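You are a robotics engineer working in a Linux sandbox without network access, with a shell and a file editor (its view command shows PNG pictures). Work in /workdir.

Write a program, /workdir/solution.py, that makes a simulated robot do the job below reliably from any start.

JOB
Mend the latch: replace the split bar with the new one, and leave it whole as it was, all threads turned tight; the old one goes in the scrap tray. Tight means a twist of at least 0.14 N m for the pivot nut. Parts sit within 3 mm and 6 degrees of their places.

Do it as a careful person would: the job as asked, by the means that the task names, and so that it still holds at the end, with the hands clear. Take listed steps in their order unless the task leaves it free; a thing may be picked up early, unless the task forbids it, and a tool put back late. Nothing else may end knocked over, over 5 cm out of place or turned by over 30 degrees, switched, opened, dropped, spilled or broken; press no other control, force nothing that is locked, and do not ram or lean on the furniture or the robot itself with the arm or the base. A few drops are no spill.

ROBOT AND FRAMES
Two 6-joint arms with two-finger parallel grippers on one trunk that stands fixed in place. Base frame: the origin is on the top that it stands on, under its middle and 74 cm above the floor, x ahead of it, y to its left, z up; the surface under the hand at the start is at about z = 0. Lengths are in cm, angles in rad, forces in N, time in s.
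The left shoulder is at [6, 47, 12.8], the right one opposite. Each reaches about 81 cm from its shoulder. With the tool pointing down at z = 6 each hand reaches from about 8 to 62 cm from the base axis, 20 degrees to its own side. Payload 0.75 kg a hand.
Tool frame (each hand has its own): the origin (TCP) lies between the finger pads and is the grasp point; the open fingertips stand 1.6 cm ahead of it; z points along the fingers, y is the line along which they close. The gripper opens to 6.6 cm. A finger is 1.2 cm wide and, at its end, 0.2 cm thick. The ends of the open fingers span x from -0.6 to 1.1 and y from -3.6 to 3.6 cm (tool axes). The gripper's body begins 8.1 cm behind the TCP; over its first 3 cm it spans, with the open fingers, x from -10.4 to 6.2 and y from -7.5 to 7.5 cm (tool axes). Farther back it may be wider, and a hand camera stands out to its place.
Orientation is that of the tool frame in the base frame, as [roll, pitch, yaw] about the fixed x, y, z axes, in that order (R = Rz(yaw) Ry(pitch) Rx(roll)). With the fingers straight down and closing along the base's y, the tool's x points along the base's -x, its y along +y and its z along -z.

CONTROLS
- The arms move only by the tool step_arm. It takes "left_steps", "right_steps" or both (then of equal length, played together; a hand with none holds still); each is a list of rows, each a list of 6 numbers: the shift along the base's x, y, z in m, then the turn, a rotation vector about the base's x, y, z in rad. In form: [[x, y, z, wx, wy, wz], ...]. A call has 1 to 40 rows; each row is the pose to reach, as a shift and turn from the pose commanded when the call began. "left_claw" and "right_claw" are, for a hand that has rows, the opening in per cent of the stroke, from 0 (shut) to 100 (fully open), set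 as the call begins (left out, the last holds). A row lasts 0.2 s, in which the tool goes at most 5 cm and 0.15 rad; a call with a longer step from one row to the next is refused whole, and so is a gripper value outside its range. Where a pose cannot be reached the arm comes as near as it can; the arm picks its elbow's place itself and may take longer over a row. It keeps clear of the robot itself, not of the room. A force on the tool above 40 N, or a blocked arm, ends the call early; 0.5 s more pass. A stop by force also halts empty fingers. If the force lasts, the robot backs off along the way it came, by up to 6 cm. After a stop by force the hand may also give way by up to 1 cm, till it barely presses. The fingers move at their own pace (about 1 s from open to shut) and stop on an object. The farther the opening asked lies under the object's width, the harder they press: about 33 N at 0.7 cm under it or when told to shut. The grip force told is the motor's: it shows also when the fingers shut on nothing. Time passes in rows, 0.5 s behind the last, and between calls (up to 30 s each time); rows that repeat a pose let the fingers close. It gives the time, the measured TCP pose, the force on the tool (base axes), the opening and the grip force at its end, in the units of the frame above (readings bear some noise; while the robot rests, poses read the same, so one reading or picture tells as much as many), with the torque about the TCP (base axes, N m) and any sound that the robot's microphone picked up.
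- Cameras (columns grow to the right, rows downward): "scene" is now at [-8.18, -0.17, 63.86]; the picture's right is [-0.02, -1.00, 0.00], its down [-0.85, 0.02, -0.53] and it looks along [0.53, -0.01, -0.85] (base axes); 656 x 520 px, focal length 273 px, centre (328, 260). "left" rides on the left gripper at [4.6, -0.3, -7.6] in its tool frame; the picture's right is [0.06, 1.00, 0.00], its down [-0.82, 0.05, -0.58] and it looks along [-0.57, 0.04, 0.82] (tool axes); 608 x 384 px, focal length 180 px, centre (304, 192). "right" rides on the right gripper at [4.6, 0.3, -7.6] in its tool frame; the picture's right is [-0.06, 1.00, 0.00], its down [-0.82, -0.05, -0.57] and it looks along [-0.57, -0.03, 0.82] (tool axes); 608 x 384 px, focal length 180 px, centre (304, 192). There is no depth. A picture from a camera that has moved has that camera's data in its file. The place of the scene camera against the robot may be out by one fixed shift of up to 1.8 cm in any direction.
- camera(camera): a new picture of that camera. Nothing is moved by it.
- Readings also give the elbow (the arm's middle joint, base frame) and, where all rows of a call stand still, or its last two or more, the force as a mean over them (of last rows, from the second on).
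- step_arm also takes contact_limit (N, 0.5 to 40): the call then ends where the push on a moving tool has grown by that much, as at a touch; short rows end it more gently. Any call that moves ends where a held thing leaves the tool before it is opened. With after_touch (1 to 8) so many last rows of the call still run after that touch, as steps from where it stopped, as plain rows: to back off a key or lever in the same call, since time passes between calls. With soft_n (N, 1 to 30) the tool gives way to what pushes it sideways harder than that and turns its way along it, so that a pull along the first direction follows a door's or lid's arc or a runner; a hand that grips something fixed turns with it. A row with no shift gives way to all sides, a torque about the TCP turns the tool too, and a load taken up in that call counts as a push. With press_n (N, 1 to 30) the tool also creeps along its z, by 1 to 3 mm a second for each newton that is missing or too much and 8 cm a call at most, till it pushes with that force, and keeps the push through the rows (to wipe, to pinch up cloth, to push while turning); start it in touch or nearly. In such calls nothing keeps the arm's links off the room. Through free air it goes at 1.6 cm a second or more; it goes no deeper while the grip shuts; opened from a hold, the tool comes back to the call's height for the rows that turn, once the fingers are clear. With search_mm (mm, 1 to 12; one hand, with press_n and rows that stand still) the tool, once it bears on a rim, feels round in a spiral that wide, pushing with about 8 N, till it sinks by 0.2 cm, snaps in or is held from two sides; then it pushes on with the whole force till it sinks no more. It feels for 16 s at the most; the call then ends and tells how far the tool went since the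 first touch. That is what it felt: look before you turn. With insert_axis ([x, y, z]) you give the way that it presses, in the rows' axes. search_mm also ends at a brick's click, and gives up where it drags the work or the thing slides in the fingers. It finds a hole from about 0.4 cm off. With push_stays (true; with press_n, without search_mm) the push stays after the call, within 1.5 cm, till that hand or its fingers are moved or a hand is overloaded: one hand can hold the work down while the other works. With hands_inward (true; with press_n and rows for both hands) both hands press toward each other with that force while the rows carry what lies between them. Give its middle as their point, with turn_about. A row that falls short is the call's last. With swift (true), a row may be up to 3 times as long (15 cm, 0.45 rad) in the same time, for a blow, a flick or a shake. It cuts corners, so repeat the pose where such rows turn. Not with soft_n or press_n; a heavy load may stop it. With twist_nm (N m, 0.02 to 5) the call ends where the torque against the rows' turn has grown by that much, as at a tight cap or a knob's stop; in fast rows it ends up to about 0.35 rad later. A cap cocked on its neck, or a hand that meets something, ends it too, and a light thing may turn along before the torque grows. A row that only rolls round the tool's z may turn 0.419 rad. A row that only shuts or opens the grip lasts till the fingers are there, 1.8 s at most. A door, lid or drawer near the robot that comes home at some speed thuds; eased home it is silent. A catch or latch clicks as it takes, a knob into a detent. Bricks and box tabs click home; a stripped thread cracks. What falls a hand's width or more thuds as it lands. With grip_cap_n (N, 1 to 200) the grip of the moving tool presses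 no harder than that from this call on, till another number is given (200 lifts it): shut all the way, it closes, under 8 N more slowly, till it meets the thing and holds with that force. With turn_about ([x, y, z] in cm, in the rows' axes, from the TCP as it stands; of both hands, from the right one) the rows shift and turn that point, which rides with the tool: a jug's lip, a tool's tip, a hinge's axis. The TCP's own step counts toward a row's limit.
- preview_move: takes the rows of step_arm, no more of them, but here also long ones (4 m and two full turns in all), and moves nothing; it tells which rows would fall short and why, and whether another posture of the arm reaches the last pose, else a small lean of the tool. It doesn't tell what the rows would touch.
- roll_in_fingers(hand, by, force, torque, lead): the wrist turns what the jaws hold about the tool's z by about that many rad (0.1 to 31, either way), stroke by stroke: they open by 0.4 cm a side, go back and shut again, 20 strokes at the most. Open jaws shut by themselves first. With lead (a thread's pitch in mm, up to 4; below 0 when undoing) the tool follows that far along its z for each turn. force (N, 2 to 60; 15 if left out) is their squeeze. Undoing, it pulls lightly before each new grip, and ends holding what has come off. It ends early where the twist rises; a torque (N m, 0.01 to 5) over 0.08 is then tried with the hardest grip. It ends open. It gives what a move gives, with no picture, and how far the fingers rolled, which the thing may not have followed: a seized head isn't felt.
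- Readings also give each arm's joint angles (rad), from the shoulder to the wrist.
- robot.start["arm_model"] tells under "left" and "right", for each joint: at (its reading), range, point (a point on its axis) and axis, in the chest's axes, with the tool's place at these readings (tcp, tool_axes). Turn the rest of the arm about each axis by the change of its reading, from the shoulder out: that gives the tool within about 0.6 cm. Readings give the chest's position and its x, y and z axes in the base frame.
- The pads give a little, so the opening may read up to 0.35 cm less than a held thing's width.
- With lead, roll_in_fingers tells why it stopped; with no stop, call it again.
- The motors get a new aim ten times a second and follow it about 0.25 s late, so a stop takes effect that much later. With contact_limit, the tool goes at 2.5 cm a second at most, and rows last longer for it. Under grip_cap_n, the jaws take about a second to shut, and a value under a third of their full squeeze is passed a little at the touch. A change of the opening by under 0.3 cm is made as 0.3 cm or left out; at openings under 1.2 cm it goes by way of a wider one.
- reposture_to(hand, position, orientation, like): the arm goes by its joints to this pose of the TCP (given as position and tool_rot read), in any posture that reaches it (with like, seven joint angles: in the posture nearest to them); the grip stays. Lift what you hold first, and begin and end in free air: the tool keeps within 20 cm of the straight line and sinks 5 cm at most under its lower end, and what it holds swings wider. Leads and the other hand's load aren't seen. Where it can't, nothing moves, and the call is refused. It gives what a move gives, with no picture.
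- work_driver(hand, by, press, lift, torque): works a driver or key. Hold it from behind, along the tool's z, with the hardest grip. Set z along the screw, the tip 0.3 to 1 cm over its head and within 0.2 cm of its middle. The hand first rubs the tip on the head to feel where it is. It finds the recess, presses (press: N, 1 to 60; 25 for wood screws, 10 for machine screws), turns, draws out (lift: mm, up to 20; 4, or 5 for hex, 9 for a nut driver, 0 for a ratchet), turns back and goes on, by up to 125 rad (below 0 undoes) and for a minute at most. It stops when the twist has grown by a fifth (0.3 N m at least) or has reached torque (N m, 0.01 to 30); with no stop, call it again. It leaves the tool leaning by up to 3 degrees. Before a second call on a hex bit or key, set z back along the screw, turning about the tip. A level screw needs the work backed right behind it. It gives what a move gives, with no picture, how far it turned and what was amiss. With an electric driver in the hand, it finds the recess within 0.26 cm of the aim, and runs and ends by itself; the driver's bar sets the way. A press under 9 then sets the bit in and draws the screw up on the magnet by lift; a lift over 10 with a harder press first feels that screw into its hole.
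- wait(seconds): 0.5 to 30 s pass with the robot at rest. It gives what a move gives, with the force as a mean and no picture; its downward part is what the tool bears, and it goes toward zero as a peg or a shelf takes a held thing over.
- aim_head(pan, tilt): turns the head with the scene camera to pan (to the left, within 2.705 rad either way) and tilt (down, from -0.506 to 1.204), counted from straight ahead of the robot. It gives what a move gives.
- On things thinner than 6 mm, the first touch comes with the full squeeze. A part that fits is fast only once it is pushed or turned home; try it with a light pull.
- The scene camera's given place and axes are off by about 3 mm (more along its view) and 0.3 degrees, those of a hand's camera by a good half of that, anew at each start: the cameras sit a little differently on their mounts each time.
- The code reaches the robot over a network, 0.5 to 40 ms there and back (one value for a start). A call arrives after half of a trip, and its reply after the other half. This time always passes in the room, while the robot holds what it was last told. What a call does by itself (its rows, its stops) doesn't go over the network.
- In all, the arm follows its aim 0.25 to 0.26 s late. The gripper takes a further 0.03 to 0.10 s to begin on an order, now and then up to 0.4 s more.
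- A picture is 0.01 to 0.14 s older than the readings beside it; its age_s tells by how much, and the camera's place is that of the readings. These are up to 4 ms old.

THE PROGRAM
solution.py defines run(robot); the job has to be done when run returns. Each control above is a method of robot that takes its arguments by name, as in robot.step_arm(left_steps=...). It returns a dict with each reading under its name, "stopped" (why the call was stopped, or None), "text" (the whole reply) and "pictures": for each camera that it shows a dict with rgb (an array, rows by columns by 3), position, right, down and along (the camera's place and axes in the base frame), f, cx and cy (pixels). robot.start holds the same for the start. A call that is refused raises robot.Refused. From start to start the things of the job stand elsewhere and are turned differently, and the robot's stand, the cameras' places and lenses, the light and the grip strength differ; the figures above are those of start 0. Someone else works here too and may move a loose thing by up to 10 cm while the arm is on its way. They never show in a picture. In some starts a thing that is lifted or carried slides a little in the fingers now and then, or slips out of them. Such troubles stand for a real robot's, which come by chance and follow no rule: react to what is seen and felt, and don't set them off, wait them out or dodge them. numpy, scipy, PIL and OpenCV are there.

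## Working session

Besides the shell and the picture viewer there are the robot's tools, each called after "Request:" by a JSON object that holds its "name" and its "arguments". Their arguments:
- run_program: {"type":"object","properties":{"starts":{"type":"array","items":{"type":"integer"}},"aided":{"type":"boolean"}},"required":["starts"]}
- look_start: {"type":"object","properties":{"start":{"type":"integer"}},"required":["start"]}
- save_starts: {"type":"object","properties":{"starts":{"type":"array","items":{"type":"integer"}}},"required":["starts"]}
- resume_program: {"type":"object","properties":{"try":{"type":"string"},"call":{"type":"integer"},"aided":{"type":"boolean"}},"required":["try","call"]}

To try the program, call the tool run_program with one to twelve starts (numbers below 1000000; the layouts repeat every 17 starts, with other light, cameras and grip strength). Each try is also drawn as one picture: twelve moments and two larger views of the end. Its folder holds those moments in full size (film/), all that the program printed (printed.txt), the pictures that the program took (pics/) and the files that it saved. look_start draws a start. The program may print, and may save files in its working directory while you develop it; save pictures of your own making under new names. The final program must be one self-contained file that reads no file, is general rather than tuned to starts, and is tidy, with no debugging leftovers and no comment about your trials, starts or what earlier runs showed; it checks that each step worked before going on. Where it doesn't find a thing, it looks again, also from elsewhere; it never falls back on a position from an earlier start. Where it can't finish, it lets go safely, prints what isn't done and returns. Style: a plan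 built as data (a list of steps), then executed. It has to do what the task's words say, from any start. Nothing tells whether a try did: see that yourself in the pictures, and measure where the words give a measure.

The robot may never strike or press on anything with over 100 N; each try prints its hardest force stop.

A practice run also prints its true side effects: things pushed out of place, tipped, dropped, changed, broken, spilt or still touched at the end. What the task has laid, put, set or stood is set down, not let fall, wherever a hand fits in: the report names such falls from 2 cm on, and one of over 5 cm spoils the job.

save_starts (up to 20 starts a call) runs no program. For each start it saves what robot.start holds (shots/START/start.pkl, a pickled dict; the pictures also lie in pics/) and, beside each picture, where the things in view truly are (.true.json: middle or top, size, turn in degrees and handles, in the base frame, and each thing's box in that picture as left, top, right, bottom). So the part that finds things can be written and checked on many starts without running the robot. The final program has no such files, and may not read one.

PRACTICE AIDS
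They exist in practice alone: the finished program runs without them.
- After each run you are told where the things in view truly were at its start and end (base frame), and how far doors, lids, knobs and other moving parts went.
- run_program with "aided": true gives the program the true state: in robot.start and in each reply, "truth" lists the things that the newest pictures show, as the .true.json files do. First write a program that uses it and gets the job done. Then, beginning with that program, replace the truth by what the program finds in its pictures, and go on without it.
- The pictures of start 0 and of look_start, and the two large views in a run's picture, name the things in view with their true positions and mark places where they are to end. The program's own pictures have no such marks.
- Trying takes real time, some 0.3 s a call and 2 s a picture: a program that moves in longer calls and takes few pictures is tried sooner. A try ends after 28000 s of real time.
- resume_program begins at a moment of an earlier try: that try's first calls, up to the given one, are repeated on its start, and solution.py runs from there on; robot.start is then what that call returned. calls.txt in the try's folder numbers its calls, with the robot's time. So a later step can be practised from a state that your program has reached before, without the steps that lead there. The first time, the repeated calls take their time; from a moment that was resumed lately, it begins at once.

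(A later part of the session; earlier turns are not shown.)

```bash
cd /workdir; cut -c1-250 runs/013_start1/printed.txt | sed -e 's/ nut\[.*$//' | head -110
```

```text
#148 camera left new bar[39.0, 6.3, 8.7] y-84.0 t4 staple[32.4, 1.0, 3.6] y180.0 t0
     fit1 board sup 0.99 ext 119 at [36.8  17.15  0.01] yaw -0.2 tilt 0.0 change [0.01 0.   0.01] [ 0.   -0.01  0.  ]
     fit2 new bar sup 0.93 ext 88 at [37.82  5.52  6.69] yaw 5.6 tilt 4.1 change [ 0.  0. -0.] [ 0.13 -0.04  0.01]
#149 l t238 2x[-0.14 -0.35 -1.34 -0.04 -0.06  0.  ]  p [38.14, 10.55, 6.61] r [3.129, 0.014, 1.687] F [6.2, -6.7, -1.9] T [0.06, 0.07, -0.04] w 2.7 
#150 l t239 2x[ 0.32  0.31  0.92 -0.02 -0.01  0.01]  p [38.3, 10.65, 7.42] r [3.119, 0.03, 1.691] F [6.3, -6.9, -1.8] T [0.11, 0.01, -0.04] w 2.7 
#151 camera left new bar[39.1, 6.0, 7.5] y-84.0 t0 staple[32.4, 1.0, 3.6] y180.0 t0
     fit3 board sup 0.99 ext 113 at [36.76 17.1   0.08] yaw -0.2 tilt 0.1 change [-0.03 -0.03  0.09] [-0.08 -0.04 -0.  ]
     fit4 new bar sup 0.94 ext 89 at [38.13  5.11  5.46] yaw 5.6 tilt 0.1 change [ 0.02 -0.   -0.02] [ 0.06  0.11 -0.01]
#152 l t240 2x[-0.4  -0.16 -0.5   0.   -0.01 -0.01]  p [38.07, 10.67, 6.95] r [3.114, 0.035, 1.691] F [6.3, -6.7, -2.3] T [0.08, 0.08, -0.08] w 2.7 
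#153 l t241 2x[ 0.33 -0.02 -0.64  0.01  0.01 -0.  ]  p [38.08, 10.57, 7.26] r [3.121, 0.03, 1.693] F [-5.9, 5.8, -2.0] T [0.04, -0.06, 0.04] w 2.7 
#154 l t242 2x[ 0.03  0.21 -0.43  0.   -0.   -0.  ]  p [38.25, 10.4, 7.14] r [3.114, 0.039, 1.684] F [0.8, -2.0, 1.2] T [0.08, 0.09, 0.06] w 2.7 
#155 l t243 2x[-0.1   0.16 -0.12  0.01  0.01  0.01]  p [38.11, 10.57, 6.85] r [3.117, 0.033, 1.684] F [1.9, -3.0, 0.6] T [0.08, 0.04, -0.05] w 2.7 
#156 l t244 2x[ 0.15 -0.22  0.39 -0.01 -0.    0.01]  p [38.11, 10.56, 7.15] r [3.124, 0.028, 1.693] F [-6.2, 5.8, -0.7] T [0.04, -0.07, -0.08] w 2.7 
#157 camera left new bar[39.0, 5.9, 7.2] y-84.0 t0 staple[32.4, 1.0, 3.6] y180.0 t0
     fit5 board sup 0.99 ext 116 at [36.8  17.17 -0.02] yaw -0.2 tilt 0.0 change [ 0.01  0.03 -0.02] [0.03 0.01 0.01]
     fit6 new bar sup 0.93 ext 89 at [37.95  5.06  5.2 ] yaw 5.7 tilt 0.4 change [ 0.02 -0.   -0.02] [ 0.04  0.07 -0.  ]
#158 l t246 9x[-0.14  0.34 -3.72  0.   -0.   -0.  ] {'contact_limit': 10} p [38.22, 10.45, 5.9] r [3.113, 0.04, 1.695] F [-1.8, 2.4, -0.5] T [-0.18, -0.04, 0.05] w 2.7 ["stopped in row 7 (left hand): the force on the tool changed by as much as was as
#159 camera left new bar[39.1, 5.7, 5.5] y-84.0 t5 staple[32.4, 1.0, 3.6] y180.0 t0
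     fit7 board sup 0.98 ext 115 at [36.77 17.14 -0.01] yaw -0.2 tilt 0.1 change [-0.02 -0.   -0.  ] [-0.02 -0.05 -0.  ]
     fit8 new bar sup 0.95 ext 85 at [38.08  5.16  3.63] yaw 5.7 tilt 4.2 change [ 0.04 -0.02 -0.05] [-0.08  4.73  0.1 ]
=== state 159 bar on
#160 camera left new bar[39.1, 5.7, 5.5] y-84.0 t5 staple[32.4, 1.0, 3.6] y180.0 t0
     fit9 board sup 0.98 ext 118 at [36.79 17.14 -0.01] yaw -0.2 tilt 0.0 change [-0.   -0.   -0.01] [ 0.   -0.03  0.  ]
     fit10 new bar sup 0.95 ext 85 at [38.1   5.14  3.48] yaw 5.9 tilt 5.5 change [-0.08  0.01  0.05] [-0.06  1.22 -0.1 ]
#161 l t249 6x[-0.88 -0.14  0.33 -0.   -0.01 -0.1 ]  p [37.99, 10.45, 5.91] r [3.107, 0.047, 1.63] F [7.9, -8.6, 0.3] T [0.12, 0.0, 0.82] w 2.74 
#162 camera left new bar[38.7, 5.7, 5.5] y-86.0 t5 staple[32.4, 1.0, 3.6] y180.0 t0
     fit11 board sup 0.97 ext 138 at [36.78 17.15  0.02] yaw -0.1 tilt 0.1 change [-0.01  0.01  0.03] [-0.03 -0.05  0.03]
     fit12 new bar sup 0.94 ext 84 at [37.72  5.1   3.48] yaw 3.7 tilt 5.5 change [-0.02  0.01 -0.  ] [-0.05  0.43 -1.55]
#163 l t251 4x[-0.33 -0.1   0.   -0.   -0.01 -0.05]  p [37.68, 10.54, 5.9] r [3.108, 0.046, 1.579] F [7.2, -7.4, -0.3] T [-0.02, -0.01, 0.54] w 2.74 
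#164 camera left new bar[38.2, 5.7, 5.4] y-88.0 t5 staple[32.4, 1.0, 3.6] y180.0 t0
     fit13 board sup 0.97 ext 147 at [36.8  17.14  0.  ] yaw -0.2 tilt 0.0 change [ 0.01 -0.   -0.  ] [0.03 0.04 0.01]
     fit14 new bar sup 0.92 ext 80 at [37.18  5.16  3.48] yaw 1.3 tilt 5.5 change [-0.01  0.   -0.  ] [ 0.01  0.05 -0.47]
#165 l t252 2x[-0.11  0.02 -0.03  0.    0.   -0.01]  p [37.55, 10.58, 5.9] r [3.108, 0.045, 1.562] F [5.3, -6.7, 1.3] T [0.04, 0.06, 0.62] w 2.74 
#166 camera left new bar[37.9, 5.8, 5.4] y-90.0 t5 staple[32.4, 1.0, 3.6] y180.0 t0
     fit15 board sup 0.98 ext 153 at [36.78 17.18  0.01] yaw -0.2 tilt 0.0 change [0.   0.03 0.02] [-0.01  0.05  0.01]
     fit16 new bar sup 0.93 ext 80 at [36.96  5.15  3.39] yaw 0.3 tilt 6.0 change [-0.06  0.    0.03] [-0.09  0.53 -0.04]
#167 l t254 1x[0. 0. 0. 0. 0. 0.] {'left_claw': 65.15151515151516} p [37.0, 10.26, 5.78] r [3.106, 0.038, 1.532] F [5.1, -5.7, -0.4] T [0.02, 0.06, 0.11] w 4.33 
#168 l t255 4x[ 0.18 -0.21  5.43 -0.01 -0.01  0.  ]  p [36.97, 10.26, 10.69] r [3.11, 0.035, 1.525] F [0.0, 0.1, -2.8] T [-0.05, -0.06, 0.05] w 4.33 
#169 camera left new bar[37.9, 5.9, 4.9] y-89.0 t3 staple[32.4, 1.0, 3.6] y180.0 t0
     fit17 board sup 0.88 ext 160 at [36.79 17.15 -0.03] yaw -0.3 tilt 0.2 change [-0.04  0.   -0.03] [ 0.03 -0.15 -0.08]
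     fit18 new bar sup 0.96 ext 95 at [36.9   5.26  3.13] yaw 0.5 tilt 4.4 change [-0.06  0.08 -0.27] [-1.57  0.2   0.14]
=== state 169 bar in
#170 l t262 7x[-5.45 -9.57  0.1  -0.01  0.03  0.07] {'left_claw': 59.09090909090909} p [31.86, 0.56, 11.92] r [3.117, 0.061, 1.587] F [-5.5, 9.3, -2.2] T [-0.06, -0.01, -0.06] w 3.92 
#171 camera left new bar[37.9, 5.9, 4.9] y-89.0 t3 staple[32.4, 1.0, 3.6] y180.0 t0
     fit19 board sup 0.95 ext 163 at [36.62 17.   -0.07] yaw -0.3 tilt 0.5 change [-0.1  -0.1   0.03] [-0.18  0.48 -0.1 ]
     fit20 staple sup 0.82 ext 76 at [31.42  0.11  2.88] yaw -90.3 tilt 2.7 change [ 0.03 -0.01  0.24] [ 0.1  -1.22  0.02]
#172 l t264 2x[ 0.1   0.23 -1.65 -0.04 -0.    0.  ]  p [31.85, 0.59, 9.27] r [3.128, 0.089, 1.601] F [5.8, -9.8, 0.1] T [0.08, 0.0, 0.02] w 3.92 
#173 l t265 2x[-0.18 -0.52  0.81 -0.01 -0.01 -0.01]  p [31.77, 0.42, 9.71] r [3.117, 0.091, 1.592] F [4.0, -4.3, -2.4] T [0.01, 0.05, -0.03] w 3.92 
#174 camera left new bar[37.9, 5.9, 4.9] y-89.0 t3 staple[32.4, 1.0, 3.6] y180.0 t0
     fit21 board sup 0.93 ext 163 at [36.74 17.17  0.07] yaw -0.1 tilt 0.1 change [0.01 0.01 0.08] [0.02 0.14 0.08]
     fit22 staple sup 0.84 ext 90 at [31.42  0.33  2.49] yaw -90.4 tilt 2.1 change [-0.24 -0.   -0.38] [-0.02  0.61 -0.13]
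#175 l t268 3x[-0.34  0.66 -5.4   0.04  0.02 -0.  ] {'contact_limit': 20} p [31.27, 0.81, 5.78] r [3.128, 0.084, 1.587] F [-2.3, 3.7, 0.5] T [-0.05, -0.01, 0.01] w 3.92 
#176 l t269 2x[ 0.66 -0.01  0.04  0.   -0.    0.02]  p [31.57, 0.87, 5.55] r [3.129, 0.075, 1.593] F [-4.9, 8.2, -0.1] T [-0.08, -0.01, -0.05] w 3.92 
#177 l t270 2x[-0.26 -0.41  0.28 -0.   -0.   -0.02]  p [31.78, 0.6, 5.8] r [3.126, 0.078, 1.593] F [-3.4, 7.9, -0.6] T [-0.05, -0.05, 0.08] w 3.92 
#178 l t272 1x[0. 0. 0. 0. 0. 0.] {'left_claw': 0.0} p [31.79, 0.56, 5.82] r [3.128, 0.073, 1.592] F [-4.2, 7.9, -0.1] T [-0.07, -0.04, 0.08] w 2.29 
#179 l t274 7x[ 0.05 -0.09  4.28 -0.02 -0.01 -0.  ]  p [31.76, 0.58, 8.46] r [3.129, 0.07, 1.586] F [0.1, -0.5, -4.0] T [-0.09, 0.02, 0.03] w 2.29 
#180 camera left new bar[37.9, 5.9, 4.9] y-89.0 t3 staple[32.2, 1.0, 6.2] y179.0 t0
     fit23 board sup 0.91 ext 108 at [36.81 17.14  0.  ] yaw -0.2 tilt 0.1 change [-0.   -0.   -0.02] [ 0.05 -0.07 -0.06]
     fit24 staple sup 0.90 ext 78 at [31.28  0.11  4.78] yaw -90.5 tilt 1.0 change [-0.26 -0.31  0.43] [ 0.15  3.11 -0.1 ]
#181 l t278 15x[ 5.98  1.58 -0.36 -0.03  0.1   1.59]  p [37.38, 1.82, 9.74] r [-3.124, 0.061, -3.122] F [-6.2, 9.8, -1.8] T [-0.04, -0.02, -0.06] w 2.29 
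=== state 181 staple over
#182 camera left new bar[37.9, 5.9, 4.9] y-89.0 t3 staple[38.0, 2.5, 7.5] y-90.0 t2
     fit25 board sup 0.93 ext 235 at [37.11 16.96 -0.06] yaw -0.3 tilt 0.6 change [ 0.19 -0.21 -0.1 ] [ 0.17 -0.53 -0.15]
     fit26 staple sup 0.88 ext 86 at [37.12  1.67  6.12] yaw -0.1 tilt 1.3 change [-0.01  0.01 -0.01] [-0.01  0.32 -0.15]
#183 l t279 2x[ 0.17 -0.4  -2.37 -0.01 -0.   -0.  ]  p [37.69, 1.24, 7.89] r [-3.098, 0.072, -3.114] F [1.2, -1.0, 2.0] T [0.08, 0.03, 0.01] w 2.29 
#184 l t280 2x[-0.01  0.15  1.12 -0.01 -0.01 -0.01]  p [37.65, 1.37, 7.81] r [-3.105, 0.07, -3.114] F [4.3, -7.7, 0.1] T [-0.01, 0.02, 0.06] w 2.29 
#185 camera left new bar[37.9, 5.9, 4.9] y-89.0 t3 staple[38.3, 2.0, 5.5] y-90.0 t1
     fit27 board sup 0.91 ext 167 at [36.78 17.09  0.08] yaw -0.1 tilt 0.2 change [ 0.04 -0.07  0.04] [0.13 0.1  0.09]
     fit28 staple sup 0.85 ext 83 at [37.4   1.2   4.17] yaw 0.3 tilt 0.1 change [-0.   -0.    0.01] [ 0.02  0.07 -0.02]
#186 l t282 2x[-0.5  -0.33 -1.58  0.01  0.01 -0.02]  p [37.67, 1.32, 7.26] r [-3.107, 0.07, -3.123] F [0.8, -1.5, 2.2] T [0.06, 0.1, 0.07] w 2.29 
#187 l t282 2x[ 0.01 -0.03  1.26 -0.02 -0.01  0.  ]  p [37.59, 1.38, 7.26] r [-3.11, 0.068, -3.124] F [4.3, -4.7, -1.0] T [-0.04, -0.08, 0.05] w 2.29 
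#188 l t284 2x[ 0.2  -0.27  0.61 -0.01 -0.01  0.  ]  p [37.57, 1.34, 7.51] r [-3.108, 0.064, -3.126] F [-1.3, 1.2, -2.8] T [-0.03, -0.05, 0.1] w 2.29 
#189 camera left new bar[37.9, 5.9, 4.9] y-89.0 t3 staple[38.2, 2.0, 5.2] y-90.0 t1
     fit29 board sup 0.91 ext 170 at [36.79 17.18 -0.02] yaw -0.2 tilt 0.1 change [-0.01  0.04 -0.01] [-0.03 -0.06 -0.02]
     fit30 staple sup 0.88 ext 86 at [37.31  1.18  3.88] yaw -0.3 tilt 0.4 change [ 0.    0.   -0.02] [0.02 0.02 0.02]
#190 l t286 6x[-0.17  0.27 -3.67  0.02  0.01  0.  ] {'contact_limit': 10} p [37.67, 1.35, 6.19] r [-3.107, 0.075, -3.122] F [-2.2, 2.5, 1.0] T [-0.03, -0.1, 0.01] w 2.29 ["stopped in row 6 (left hand): the force on the tool changed by as much as was 
#191 camera left new bar[37.9, 5.8, 4.9] y-89.0 t3 staple[38.3, 2.0, 3.9] y-90.0 t1
     fit31 board sup 0.83 ext 144 at [36.76 17.08  0.11] yaw 0.1 tilt 0.4 change [ 0.03 -0.11 -0.02] [ 0.45 -0.02  0.22]
     fit32 staple sup 0.72 ext 69 at [37.58  1.2   2.84] yaw -0.8 tilt 4.1 change [ 0.04 -0.04 -0.22] [ 0.21 -3.91  0.38]
=== state 191 staple on
#192 l t288 3x[ 0.   0.  -0.3  0.   0.   0. ]  p [37.66, 1.34, 6.19] r [-3.107, 0.073, -3.122] F [0.0, 0.8, 1.6] T [0.16, 0.03, 0.08] w 2.29 
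#193 camera left new bar[37.9, 5.8, 4.9] y-89.0 t3 staple[38.3, 2.0, 3.9] y-90.0 t1
     fit33 board sup 0.84 ext 145 at [36.8  17.13  0.01] yaw -0.2 tilt 0.1 change [-0.   -0.01  0.  ] [ 0.03 -0.09 -0.  ]
     fit34 staple sup 0.72 ext 69 at [37.57  1.2   2.85] yaw -0.8 tilt 4.2 change [ 0.   -0.   -0.01] [ 0.08 -0.14  0.06]
#194 l t290 3x[ 0.   0.  -0.3  0.   0.   0. ]  p [37.68, 1.34, 6.18] r [-3.105, 0.073, -3.122] F [1.0, -2.3, 6.0] T [0.27, 0.13, 0.13] w 2.29 
#195 camera left new bar[37.9, 5.8, 4.9] y-89.0 t3 staple[38.3, 2.0, 3.9] y-90.0 t1
     fit35 board sup 0.83 ext 144 at [36.78 17.14  0.01] yaw -0.2 tilt 0.0 change [-0.01 -0.    0.  ] [ 0.02 -0.02  0.  ]
     fit36 staple sup 0.71 ext 68 at [37.54  1.19  2.89] yaw -1.0 tilt 3.5 change [-0.    0.   -0.05] [0.11 0.71 0.17]
#196 l t291 3x[ 0.   0.  -0.3  0.   0.   0. ]  p [37.69, 1.34, 6.17] r [-3.105, 0.075, -3.122] F [1.7, -3.7, 9.4] T [0.4, 0.26, 0.08] w 2.29 
#197 camera left new bar[37.9, 5.8, 4.9] y-89.0 t3 staple[38.3, 2.0, 3.9] y-90.0 t1
     fit37 board sup 0.84 ext 144 at [36.78 17.14 -0.  ] yaw -0.1 tilt 0.1 change [ 0.01 -0.01 -0.01] [0.04 0.05 0.03]
     fit38 staple sup 0.71 ext 68 at [37.55  1.19  2.88] yaw -1.0 tilt 3.6 change [-0.    0.    0.01] [ 0.15  0.03 -0.03]
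#198 l t293 3x[ 0.   0.  -0.3  0.   0.   0. ]  p [37.69, 1.36, 6.17] r [-3.096, 0.079, -3.122] F [2.0, -3.1, 12.3] T [0.45, 0.27, 0.11] w 2.29 
#199 camera left new bar[37.9, 5.8, 4.9] y-89.0 t3 staple[38.3, 2.0, 3.9] y-90.0 t1
     fit39 board sup 0.85 ext 144 at [36.78 17.17  0.  ] yaw -0.2 tilt 0.1 change [-0.02  0.03  0.03] [-0.08 -0.03 -0.04]
     fit40 staple sup 0.71 ext 67 at [37.54  1.18  2.86] yaw -0.9 tilt 3.4 change [-0.01  0.    0.  ] [ 0.    0.65 -0.04]
#200 l t294 2x[0.  0.  0.6 0.  0.  0. ]  p [37.68, 1.37, 6.19] r [-3.098, 0.079, -3.123] F [-5.4, 8.1, 1.9] T [-0.04, -0.04, 0.02] w 2.29 
#201 l t295 1x[0. 0. 0. 0. 0. 0.] {'left_claw': 59.09090909090909} p [37.58, 1.48, 5.97] r [-3.108, 0.071, -3.122] F [-6.3, 9.4, -1.0] T [-0.09, 0.03, 0.01] w 3.89 
#202 l t296 4x[ 0.04 -0.05  6.22 -0.02 -0.01 -0.  ]  p [37.62, 1.34, 10.71] r [-3.11, 0.068, -3.124] F [-1.3, -0.7, -3.4] T [-0.02, -0.09, 0.09] w 3.89 
#203 camera left new bar[37.9, 5.9, 4.9] y-89.0 t3 staple[38.3, 2.0, 3.9] y-90.0 t3
     fit41 board sup 0.96 ext 251 at [36.82 17.14 -0.13] yaw -0.5 tilt 0.7 change [-0.04  0.12  0.05] [-0.67  0.02 -0.3 ]
     fit42 staple sup 0.78 ext 74 at [37.6   0.98  2.29] yaw 0.1 tilt 2.7 change [ 0.02 -0.11 -0.56] [0.09 0.66 1.  ]
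=== state 203 staple in
```

View /workdir/runs/013_start1/film.png

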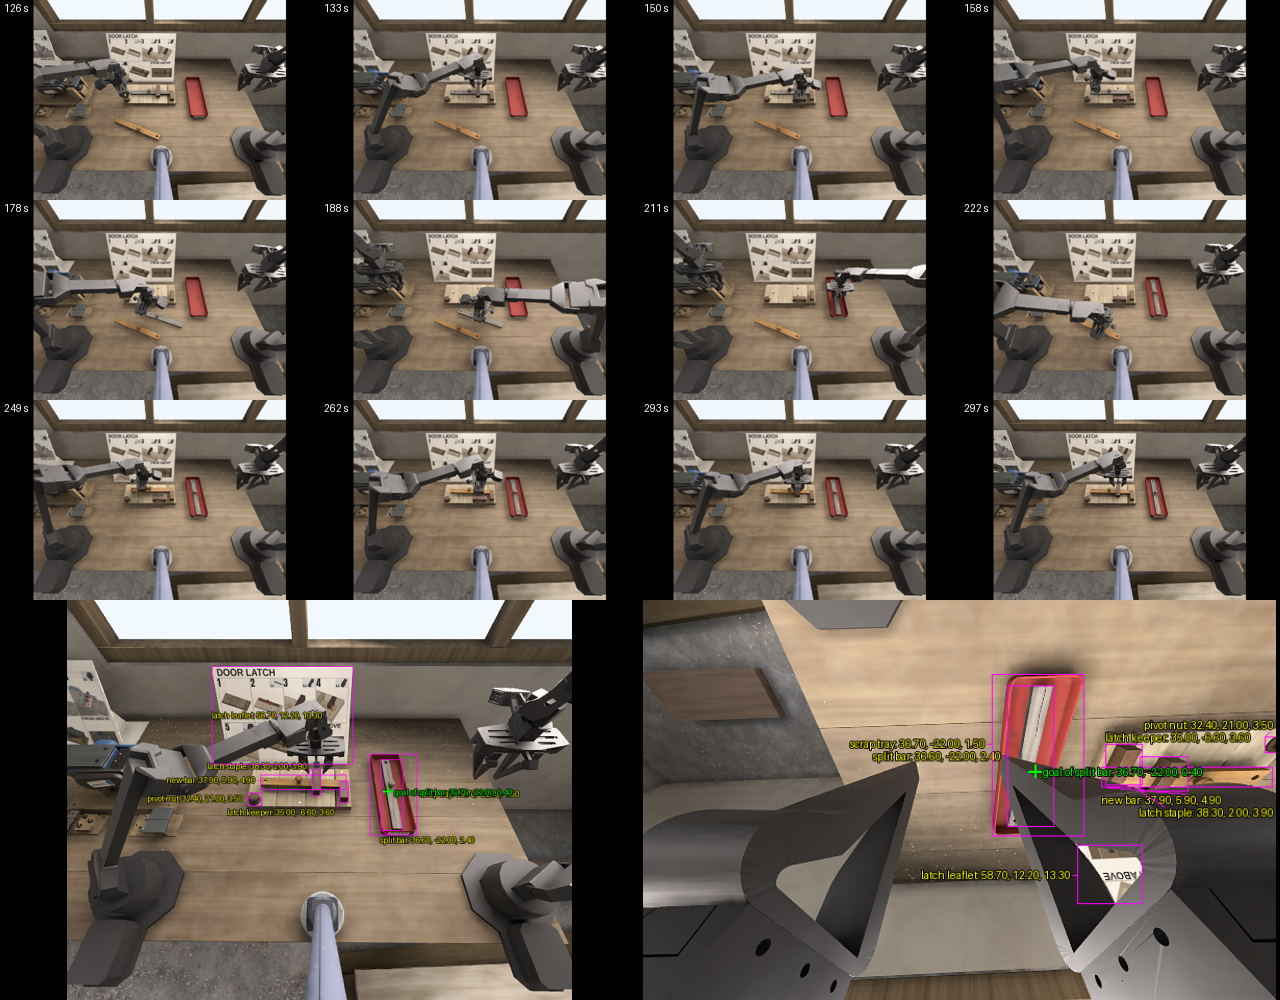

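```bash
cd /workdir && ls . src dev runs && wc -l src/*.py && cat src/a_head.py src/b_models.py src/c_vision.py
```

```text
.:
dev
pics
runs
shots
solution.py
src
start0
v

dev:
ba.py
ba_poses.pkl
board_fits.pkl
build.py
e1.py
e2.py
e3.py
e4.py
e5.py
e6.py
e7.py
harness.py
id.py
id2.py
id3.py
lib0.py
mont.py
refit.py
t1.py
t2.py
t3.py
t4.py
t5.py
t6.py
t7.py
t8.py
vt.py
x1.py
x2.py
x3.py
x4.py
z1.py

runs:
002_start0
003_start0
004_start0
005_start0
006_start0
007_start0
008_start0
008_start1
009_start1
010_start1
011_start1
012_start1
013_start1

src:
a_head.py
b_models.py
c_vision.py
d_arms.py
e_bench.py
f_routes.py
g_skills.py
   71 src/a_head.py
  104 src/b_models.py
  262 src/c_vision.py
  180 src/d_arms.py
  128 src/e_bench.py
  123 src/f_routes.py
  177 src/g_skills.py
 1045 total
"""Mend the door latch: swap the split bar for the new one.

Lengths are in cm and angles in rad. A pose is a 4x4 matrix in the base frame.
The arms' readings are too coarse for the fits, so solid models of the parts
are laid over the pictures: the latch board tells where a hand truly is, and a
part's outline tells how it lies on the bench or in the fingers.
"""
import cv2
import numpy as np
from scipy.spatial import ConvexHull
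from scipy.spatial.transform import Rotation

DEG = np.pi / 180
UP = np.array([0.0, 0.0, 1.0])


# ---------------------------------------------------------------- poses

def pose(position=(0, 0, 0), rotation=None):
    result = np.eye(4)
    result[:3, 3] = position
    if rotation is not None:
        result[:3, :3] = rotation
    return result


def rotation(vector):
    return Rotation.from_rotvec(vector).as_matrix()


def rotvec(matrix):
    return Rotation.from_matrix(matrix[:3, :3]).as_rotvec()


def flat(x, y, z=0.0, yaw=0.0):
    """An upright pose."""
    return pose((x, y, z), rotation(UP * yaw))


def inverse(frame):
    return pose(-frame[:3, :3].T @ frame[:3, 3], frame[:3, :3].T)


def apply(frame, points):
    return np.asarray(points, float) @ frame[:3, :3].T + frame[:3, 3]


def shifted(frame, shift):
    return pose(shift) @ frame


def turned(frame, vector, about):
    """The pose turned by a rotation vector about a point."""
    return pose(about, rotation(vector)) @ pose(-np.asarray(about, float)) @ frame


def heading(frame):
    return np.arctan2(frame[1, 0], frame[0, 0])


def tilt(frame):
    return np.arccos(np.clip(frame[2, 2], -1, 1))


def wrap(angle):
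    return (angle + np.pi) % (2 * np.pi) - np.pi


def norm(vector):
    return float(np.linalg.norm(vector))


# ---------------------------------------------------------------- models

# Colours of level faces against the bench: log brightness, log red/green, log green/blue.
COLOURS = {
    "plank": (0.55, -0.06, -0.05),
    "walnut": (-0.2, 0.08, -0.05),
    "beech": (0.2, 0.12, 0.2),
    "dowel": (-0.15, 0.16, 0.25),
    "grey": (0.1, -0.11, -0.15),
    "steel": (0.3, -0.07, -0.08),
    "red": (-0.3, 0.62, -0.1),
    "finger": (-1.0, -0.09, -0.15),
}
SIDE_SHADE = np.array([-0.9, 0.04, 0.08])
CHANNEL_WEIGHT = np.array([1.0, 4.0, 4.0])


class Solid:
    """A convex piece of a thing, with points spread along its edges."""

    def __init__(self, corners, colour, spacing=0.25, traced=True):
        self.corners = np.asarray(corners, float)
        self.colour = np.array(COLOURS[colour])
        hull = ConvexHull(self.corners)
        self.planes, face = np.unique(hull.equations.round(5), axis=0, return_inverse=True)
        self.centre = self.corners.mean(0)
        self.radius = np.linalg.norm(self.corners - self.centre, axis=1).max()
        rows = []
        for i, j in np.ndindex(hull.neighbors.shape if traced else (0, 0)):
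            one, other = face[i], face[hull.neighbors[i, j]]
            if one < other:
                a, b = self.corners[np.delete(hull.simplices[i], j)]
                count = max(1, round(norm(b - a) / spacing))
                rows += [[*(a + (b - a) * (k + 0.5) / count), *((b - a) / count),
                          *self.planes[one, :3], *self.planes[other, :3]] for k in range(count)]
        self.edges = np.array(rows).reshape(-1, 4, 3)


def box(xs, ys, zs, colour, **options):
    return Solid([(x, y, z) for x in xs for y in ys for z in zs], colour, **options)


def lathe(x, y, profile, colour, sides=20, **options):
    """An upright round piece; the profile lists (height, radius)."""
    angles = np.arange(sides) * 2 * np.pi / sides
    return Solid([(x + r * np.cos(a), y + r * np.sin(a), z) for z, r in profile for a in angles],
                 colour, **options)


class Model:
    """The solids of a thing, and dark seams on it as pairs of end points."""

    def __init__(self, solids, seams=()):
        self.solids = solids
        self.corners = np.vstack([solid.corners for solid in solids])
        rows = []
        for a, b in np.array(seams, float):
            count = round(norm(b - a) / 0.35)
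            rows += [[a + (b - a) * (k + 0.5) / count, (b - a) / count] for k in range(count)]
        self.seams = np.array(rows).reshape(-1, 2, 3)


def bar_model(colour):
    return Model([box((-1.4, 1.4), (-25.5, 1.5), (0, 1.48), colour, spacing=0.35),
                  lathe(0, -10.4, [(1.48, 0.65), (2.2, 0.65)], colour, 12),
                  lathe(0, -10.4, [(2.2, 0.65), (3.3, 1.2), (4.0, 0.9)], colour)])


def tray_model():
    rim = [(x * 3.6 + 1.4 * np.cos(a), y * 13.6 + 1.4 * np.sin(a))
           for turn, (x, y) in enumerate(((1, 1), (-1, 1), (-1, -1), (1, -1)))
           for a in (turn + np.array([0, 0.5, 1])) * np.pi / 2]
    walls = [Solid([(x * scale, y * scale, z) for x, y in (rim[k - 1], rim[k]) for z in (0, 3)
                    for scale in (1, 0.99)], "red", spacing=0.6) for k in range(len(rim))]
    return Model(walls + [Solid([(x, y, z) for x, y in rim for z in (0, 0.4)], "red", traced=False)])


# The board's origin is under the stud and the bars' in their holes; the latch points along -y.
MODELS = {
    "board": Model(
        [box((-7.47, 7.47), (-27, 5.5), (0, 2.2), "plank", spacing=0.35),
         box((-5.85, -1.42), (-25.8, -23.45), (2.2, 4.87), "walnut"),
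         box((-5.85, 0.4), (-25.8, -23.45), (3.88, 4.87), "walnut"),
         lathe(-2.48, -16, [(2.2, 0.36), (3.35, 0.36)], "dowel", 12),
         lathe(3.72, -16, [(2.2, 0.36), (3.35, 0.36)], "dowel", 12),
         lathe(0, 0, [(2.2, 0.4), (4.7, 0.4)], "steel", 12, traced=False)],
        [((-7.3, y, 2.2), (7.3, y, 2.2)) for y in (-3.66, -12.86, -22.13)]),
    "tray": tray_model(),
    "old bar": bar_model("grey"),
    "new bar": bar_model("beech"),
    "staple": Model([box((-4.17, 4.17), (-1.18, 1.18), (1.7, 2.7), "walnut"),
                     box((-4.17, -2.0), (-1.18, 1.18), (0, 2.7), "walnut"),
                     box((2.1, 4.17), (-1.18, 1.18), (0, 2.7), "walnut")]),
    "nut": Model([lathe(0, 0, [(0, 1.88), (0.35, 1.88), (2.1, 1.62), (2.5, 1.34)], "walnut", 32)]),
}

FINGER_OUTLINE = [(0.7, 0, 1.8), (-0.7, 0, 1.8), (0.7, 0.3, 1.8), (-0.7, 0.3, 1.8),
                  (-3.1, 0.6, -5.2), (-3.1, 3.0, -5.2), (2.1, 2.5, -3.6), (1.5, 0.5, -3.6)]
KNUCKLE_OUTLINE = [(x, y, z) for y in (0.6, 3.4) for x, z in
                   ((2.2, -3.4), (2.7, -4.5), (2.4, -5.8), (1.4, -7.5), (-2.6, -7.5), (-2.6, -5))]
FINGERS = {side: Model([Solid(np.array(outline) * (1, side, 1), "finger", traced=False)
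                        for outline in (FINGER_OUTLINE, KNUCKLE_OUTLINE)]) for side in (-1, 1)}


# ---------------------------------------------------------------- vision

class Picture:
    """A picture and its camera, whose axes are right, down and along."""

    def __init__(self, data, camera=None):
        self.rgb = data["rgb"].astype(np.float32) + 6
        self.size = np.array(self.rgb.shape[1::-1])
        self.f = data["f"]
        self.middle = np.array([data["cx"], data["cy"]]) - 0.5
        axes = np.column_stack([data["right"], data["down"], data["along"]])
        self.camera = camera if camera is not None else pose(
            data["position"], Rotation.from_matrix(axes).as_matrix())
        self.smooth = cv2.GaussianBlur(self.rgb, (0, 0), 0.8)
        self.cache = {}

    def project(self, points):
        local = (points - self.camera[:3, 3]) @ self.camera[:3, :3]
        depth = np.maximum(local[..., 2:], 0.5)
        return self.middle + self.f * local[..., :2] / depth, depth[..., 0]

    def rays(self, pixels):
        local = np.column_stack([(pixels - self.middle) / self.f, np.ones(len(pixels))])
        return local @ self.camera[:3, :3].T

    def inside(self, pixels, margin=4):
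        return np.all((pixels > margin) & (pixels < self.size - 1 - margin), axis=-1)

    def slopes(self, blur):
        """Colour gradients and a dark-line response, about one for a unit step."""
        if blur not in self.cache:
            colours = cv2.GaussianBlur(tones(self.smooth), (0, 0), blur)
            gain = 2.5 * np.hypot(blur, 1.2)
            slopes = [cv2.Sobel(colours, cv2.CV_32F, *order, ksize=3) * (gain / 8)
                      for order in ((1, 0), (0, 1))]
            line = cv2.Laplacian(colours[..., 0], cv2.CV_32F) * (gain ** 3 / 6)
            self.cache[blur] = np.dstack(slopes + [line])
        return self.cache[blur]


def tones(rgb):
    red, green, blue = np.moveaxis(np.log(rgb), -1, 0)
    return np.stack([(red + green + blue) / 3, red - green, green - blue], -1)


def sample(image, pixels):
    grid = pixels.astype(np.float32)
    return cv2.remap(image, grid[..., 0], grid[..., 1], cv2.INTER_LINEAR,
                     borderMode=cv2.BORDER_REPLICATE)


def cast(picture, pixels, things):
    """Depth and expected colour at these pixels; things are (model, pose) pairs."""
    rays = picture.rays(pixels)
    depths = np.full(len(rays), np.inf)
    colours = np.zeros((len(rays), 3))
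    for model, place in things:
        origin = apply(inverse(place), picture.camera[:3, 3])
        local = rays @ place[:3, :3]
        units = local / np.linalg.norm(local, axis=1, keepdims=True)
        for solid in model.solids:
            offset = solid.centre - origin
            near = np.flatnonzero(offset @ offset - (units @ offset) ** 2 < solid.radius ** 2)
            if not len(near):
                continue
            rate = local[near] @ solid.planes[:, :3].T
            rate[np.abs(rate) < 1e-9] = 1e-9
            reach = -(solid.planes[:, :3] @ origin + solid.planes[:, 3]) / rate
            entries = np.where(rate < 0, reach, -np.inf)
            entry, leave = entries.max(1), np.where(rate > 0, reach, np.inf).min(1)
            hit = (entry < leave) & (entry > 0) & (entry < depths[near])
            upward = solid.planes[entries.argmax(1)[hit], :3] @ place[2, :3]
            depths[near[hit]] = entry[hit]
            colours[near[hit]] = solid.colour + np.outer(1 - np.maximum(upward, 0), SIDE_SHADE)
    return depths, colours


class Outline:
    """The visible edge points of a thing, each with the colour step expected across it."""

    def __init__(self, picture, model, place, others):
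        eye = apply(inverse(place), picture.camera[:3, 3])
        edges = np.concatenate([solid.edges for solid in model.solids])
        facing = np.einsum("nkj,nj->nk", edges[:, 2:], eye - edges[:, 0]) > 0
        sharp = np.einsum("nj,nj->n", edges[:, 2], edges[:, 3]) < 0.5
        keep = (facing[:, 0] != facing[:, 1]) | (facing.all(1) & sharp)
        local = np.concatenate([edges[keep, :2], model.seams])
        seam = np.arange(len(local)) >= keep.sum()
        points = apply(place, local[:, 0])
        pixels, depth = picture.project(points)
        along = picture.project(apply(place, local.sum(1)))[0] - pixels
        length = np.linalg.norm(along, axis=1) + 1e-9
        normal = along[:, ::-1] * (1, -1) / length[:, None]
        offsets = np.array([-5.0, -1.5, 1.5, 5.0])
        probes = pixels + offsets[:, None, None] * normal
        depths, colours = cast(picture, probes.reshape(-1, 2), [(model, place)] + others)
        depths, colours = depths.reshape(4, -1), colours.reshape(4, -1, 3)
        slack = 0.15 + np.abs(offsets)[:, None] * 3 * depth / picture.f
        step = (colours[2] - colours[1]) * CHANNEL_WEIGHT
        contrast = np.linalg.norm(step, axis=1)
        keep = (picture.inside(pixels) & (depth > 1) & np.all(depths > depth - slack, axis=0)
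                & np.where(seam, contrast < 0.6, contrast > 0.25))
        self.local, self.points, self.normal = local[keep, 0], points[keep], normal[keep]
        self.seam = seam[keep]
        self.weight = np.minimum(length[keep] / 5, 1)
        self.direction = step[keep] * CHANNEL_WEIGHT / np.maximum(contrast[keep, None], 0.25)
        self.direction[self.seam] = (1, 0, 0)
        self.contrast = np.where(seam, 0.3, np.clip(0.5 * contrast, 0.2, 0.35))[keep]

    def scores(self, picture, points, blur):
        """How well the picture bears out each of many placings of the points."""
        pixels = picture.project(points)[0]
        index = np.clip(np.rint(pixels), 0, picture.size - 1).astype(int)
        wanted = np.column_stack([self.direction * self.normal[:, :1],
                                  self.direction * self.normal[:, 1:], np.zeros(len(self.seam))])
        wanted[self.seam] = (0, 0, 0, 0, 0, 0, 1)
        found = np.einsum("hnk,nk->hn", picture.slopes(blur)[index[..., 1], index[..., 0]],
                          (wanted / self.contrast[:, None]).astype(np.float32))
        found = np.tanh(np.maximum(found, -0.3)) * picture.inside(pixels, 0)
        return found @ self.weight / self.weight.sum()

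    def measure(self, picture, pixels, reach):
        """The distance from each pixel to its edge along the normal, and that edge's strength."""
        offsets = np.arange(-reach - 2.5, reach + 2.6, 0.5)
        tangent = self.normal[:, ::-1] * (1, -1)
        line = pixels[:, None] + offsets[:, None] * self.normal[:, None]
        profile = sum(sample(picture.smooth, line + k * tangent[:, None]) for k in (-1.5, 0, 1.5))
        red, green, blue = np.moveaxis(profile / profile.mean(1, keepdims=True), -1, 0)
        profile = np.einsum("knm,nk->nm", np.array([(red + green + blue) / 3, red - green,
                                                    green - blue]), self.direction)
        response = np.where(self.seam[:, None],
                            (profile[:, :-8] + profile[:, 8:] - 2 * profile[:, 4:-4]),
                            (profile[:, 6:-2] - profile[:, 2:-6]) * 1.7) / self.contrast[:, None]
        before, middle, after = response[:, :-2], response[:, 1:-1], response[:, 2:]
        offsets = offsets[5:-5]
        merit = np.tanh(middle / 1.5) * np.exp(-0.5 * (offsets / reach) ** 2)
        merit[(middle < before) | (middle < after)] = 0
        rows, best = np.arange(len(pixels)), merit.argmax(1)
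        before, middle, after = before[rows, best], middle[rows, best], after[rows, best]
        nudge = 0.25 * (after - before) / np.maximum(2 * middle - before - after, 1e-6)
        strength = np.where(merit[rows, best] > 0, np.clip((middle - 0.25) / 0.5, 0, 1), 0)
        return offsets[best] + np.clip(nudge, -0.5, 0.5), strength


class Fit:
    """A thing's pose in a picture. Support is the share of its outline that was found."""

    def __init__(self, place, support=0.0, extent=0.0, spread=None):
        self.pose, self.support, self.extent, self.spread = place, support, extent, spread


def fit(picture, model, guess, pivot, spread, others=(), carried=(), search=True):
    """Lay a model over a picture.

    The guess may be off by `spread`: shifts along and turns about the axes of
    the pose `pivot`. `others` stay where they are; `carried` move with the model.
    """
    spread = np.asarray(spread, float)

    def motion(change):
        return pivot @ pose(change[:3], rotation(change[3:])) @ inverse(pivot)

    def trace(change):
        move = motion(change)
        return Outline(picture, model, move @ guess,
                       list(others) + [(thing, move @ place) for thing, place in carried])

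    def placings(outline, changes):
        points = apply(inverse(pivot) @ guess, outline.local)
        moved = points @ rotation(changes[:, 3:]).transpose(0, 2, 1) + changes[:, None, :3]
        return apply(pivot, moved)

    def refine(change, reaches):
        for reach in reaches:
            outline = trace(change)
            if outline.weight.sum() < 4:
                return Fit(guess), -1.0
            nudged = change + np.vstack([np.zeros(6), np.eye(6) * 1e-4])
            pixels = picture.project(placings(outline, nudged))[0]
            slope = np.einsum("knj,nj->nk", pixels[1:] - pixels[0], outline.normal) / 1e-4
            distance, strength = outline.measure(picture, pixels[0], reach)
            step = np.zeros(6)
            for scale in (reach, reach / 2, reach / 3, reach / 4):
                miss = distance - slope @ step
                weight = outline.weight * strength / (1 + (miss / scale) ** 2) ** 2 / 1.5
                certainty = slope.T @ (slope * weight[:, None]) + np.diag(spread ** -2)
                step = np.linalg.solve(certainty, slope.T @ (weight * distance) - change / spread ** 2)
            change = change + step
        found = outline.weight @ (strength * np.exp(-(miss / 1.5) ** 4))
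        result = Fit(motion(change) @ guess, found / outline.weight.sum(), found,
                     np.sqrt(np.diag(np.linalg.inv(certainty))))
        result.change = change; result.debug = (outline, pixels[0], distance, strength, miss)
        return result, result.support - 0.004 * np.sum((change / spread) ** 2)

    starts = [np.zeros(6)]
    outline = trace(starts[0])
    if search and outline.weight.sum() >= 4:
        random = np.random.default_rng(0)
        changes = random.normal(size=(1500, 6)) * spread
        for blur, width in ((5, 0.4), (3.5, 0.2), (2, 0.1), (1, 0)):
            scores = (outline.scores(picture, placings(outline, changes), blur)
                      - 0.004 * np.sum((changes / spread) ** 2, axis=1))
            best = changes[np.argsort(-scores)[:25]]
            changes = np.vstack([best, np.repeat(best, 30, axis=0)
                                 + random.normal(size=(750, 6)) * spread * width])
        starts.append(best[0])
    return max((refine(start, (6, 4, 3, 2.5)) for start in starts), key=lambda pair: pair[1])[0]



CELL = 0.45
BENCH = np.stack(np.meshgrid(np.arange(-4, 62, CELL), np.arange(-62, 48, CELL), indexing="ij"), -1)


def candidates(picture, model, resting, others, carried, count):
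    """The best matches of a thing's drawing with the bench seen from above, as (x, y, yaw).

    `resting` is the thing's pose when it lies centred on the origin.
    """
    def plane(points):
        return picture.project(np.dstack([points, np.full(points.shape[:2], 2.0)]))

    def total(image, kernel):
        return cv2.filter2D(image, -1, kernel, borderType=cv2.BORDER_CONSTANT)

    pixels, depth = plane(BENCH)
    seen = picture.inside(pixels) & (depth > 1)
    if seen.sum() < 500:
        return
    colours = tones(sample(picture.smooth, pixels))
    colours -= cast(picture, pixels.reshape(-1, 2), others)[1].reshape(colours.shape)
    colours = (colours - np.median(colours[seen], axis=0)) * seen[..., None] * CHANNEL_WEIGHT
    layers = np.moveaxis(colours, -1, 0).astype(np.float32)
    energy = np.sum(layers ** 2, axis=0)

    half = np.abs(apply(resting, model.corners)).max(0)[:2]
    reach = int(norm(half + 2) / CELL)
    offsets = np.moveaxis(np.mgrid[-reach:reach + 1, -reach:reach + 1], 0, -1) * CELL
    middle = np.average(BENCH[seen], axis=0, weights=depth[seen] ** -2)
    middle = middle if norm(middle - (28, 0)) > 25 else np.array([28.0, 0.0])
    yaws = np.linspace(0, 2 * np.pi, 4 * int(np.clip(1.3 * half.max(), 3, 15)), endpoint=False)
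    scores = []
    for yaw in yaws:
        window = (np.abs(offsets @ flat(0, 0, 0, yaw)[:2, :2]) < half + 2).all(-1)
        place = flat(*middle, 0, yaw) @ resting
        things = [(model, place)] + [(thing, place @ seat) for thing, seat in carried]
        drawing = np.zeros(window.shape + (3,))
        drawing[window] = cast(picture, plane(middle + offsets)[0][window], things)[1]
        drawing = cv2.GaussianBlur(drawing * CHANNEL_WEIGHT, (0, 0), 1)
        drawing = (drawing - drawing[window].mean(0)) * window[..., None]
        mean = window / window.sum()
        spread = total(energy, mean) - sum(total(layer, mean) ** 2 for layer in layers)
        match = sum(total(layer, drawing[..., k] / window.sum()) for k, layer in enumerate(layers))
        scores.append(2 * match / (spread + np.sum(drawing ** 2) / window.sum()))
    best, choice = np.max(scores, axis=0), np.argmax(scores, axis=0)
    for _ in range(count):
        cell = np.unravel_index(best.argmax(), best.shape)
        if best[cell] < 0.1:
            return
        yield (*BENCH[cell], yaws[choice[cell]], best[cell])
        best[np.linalg.norm(BENCH - BENCH[cell], axis=-1) < max(half.max() / 2, 2.5)] = 0
```

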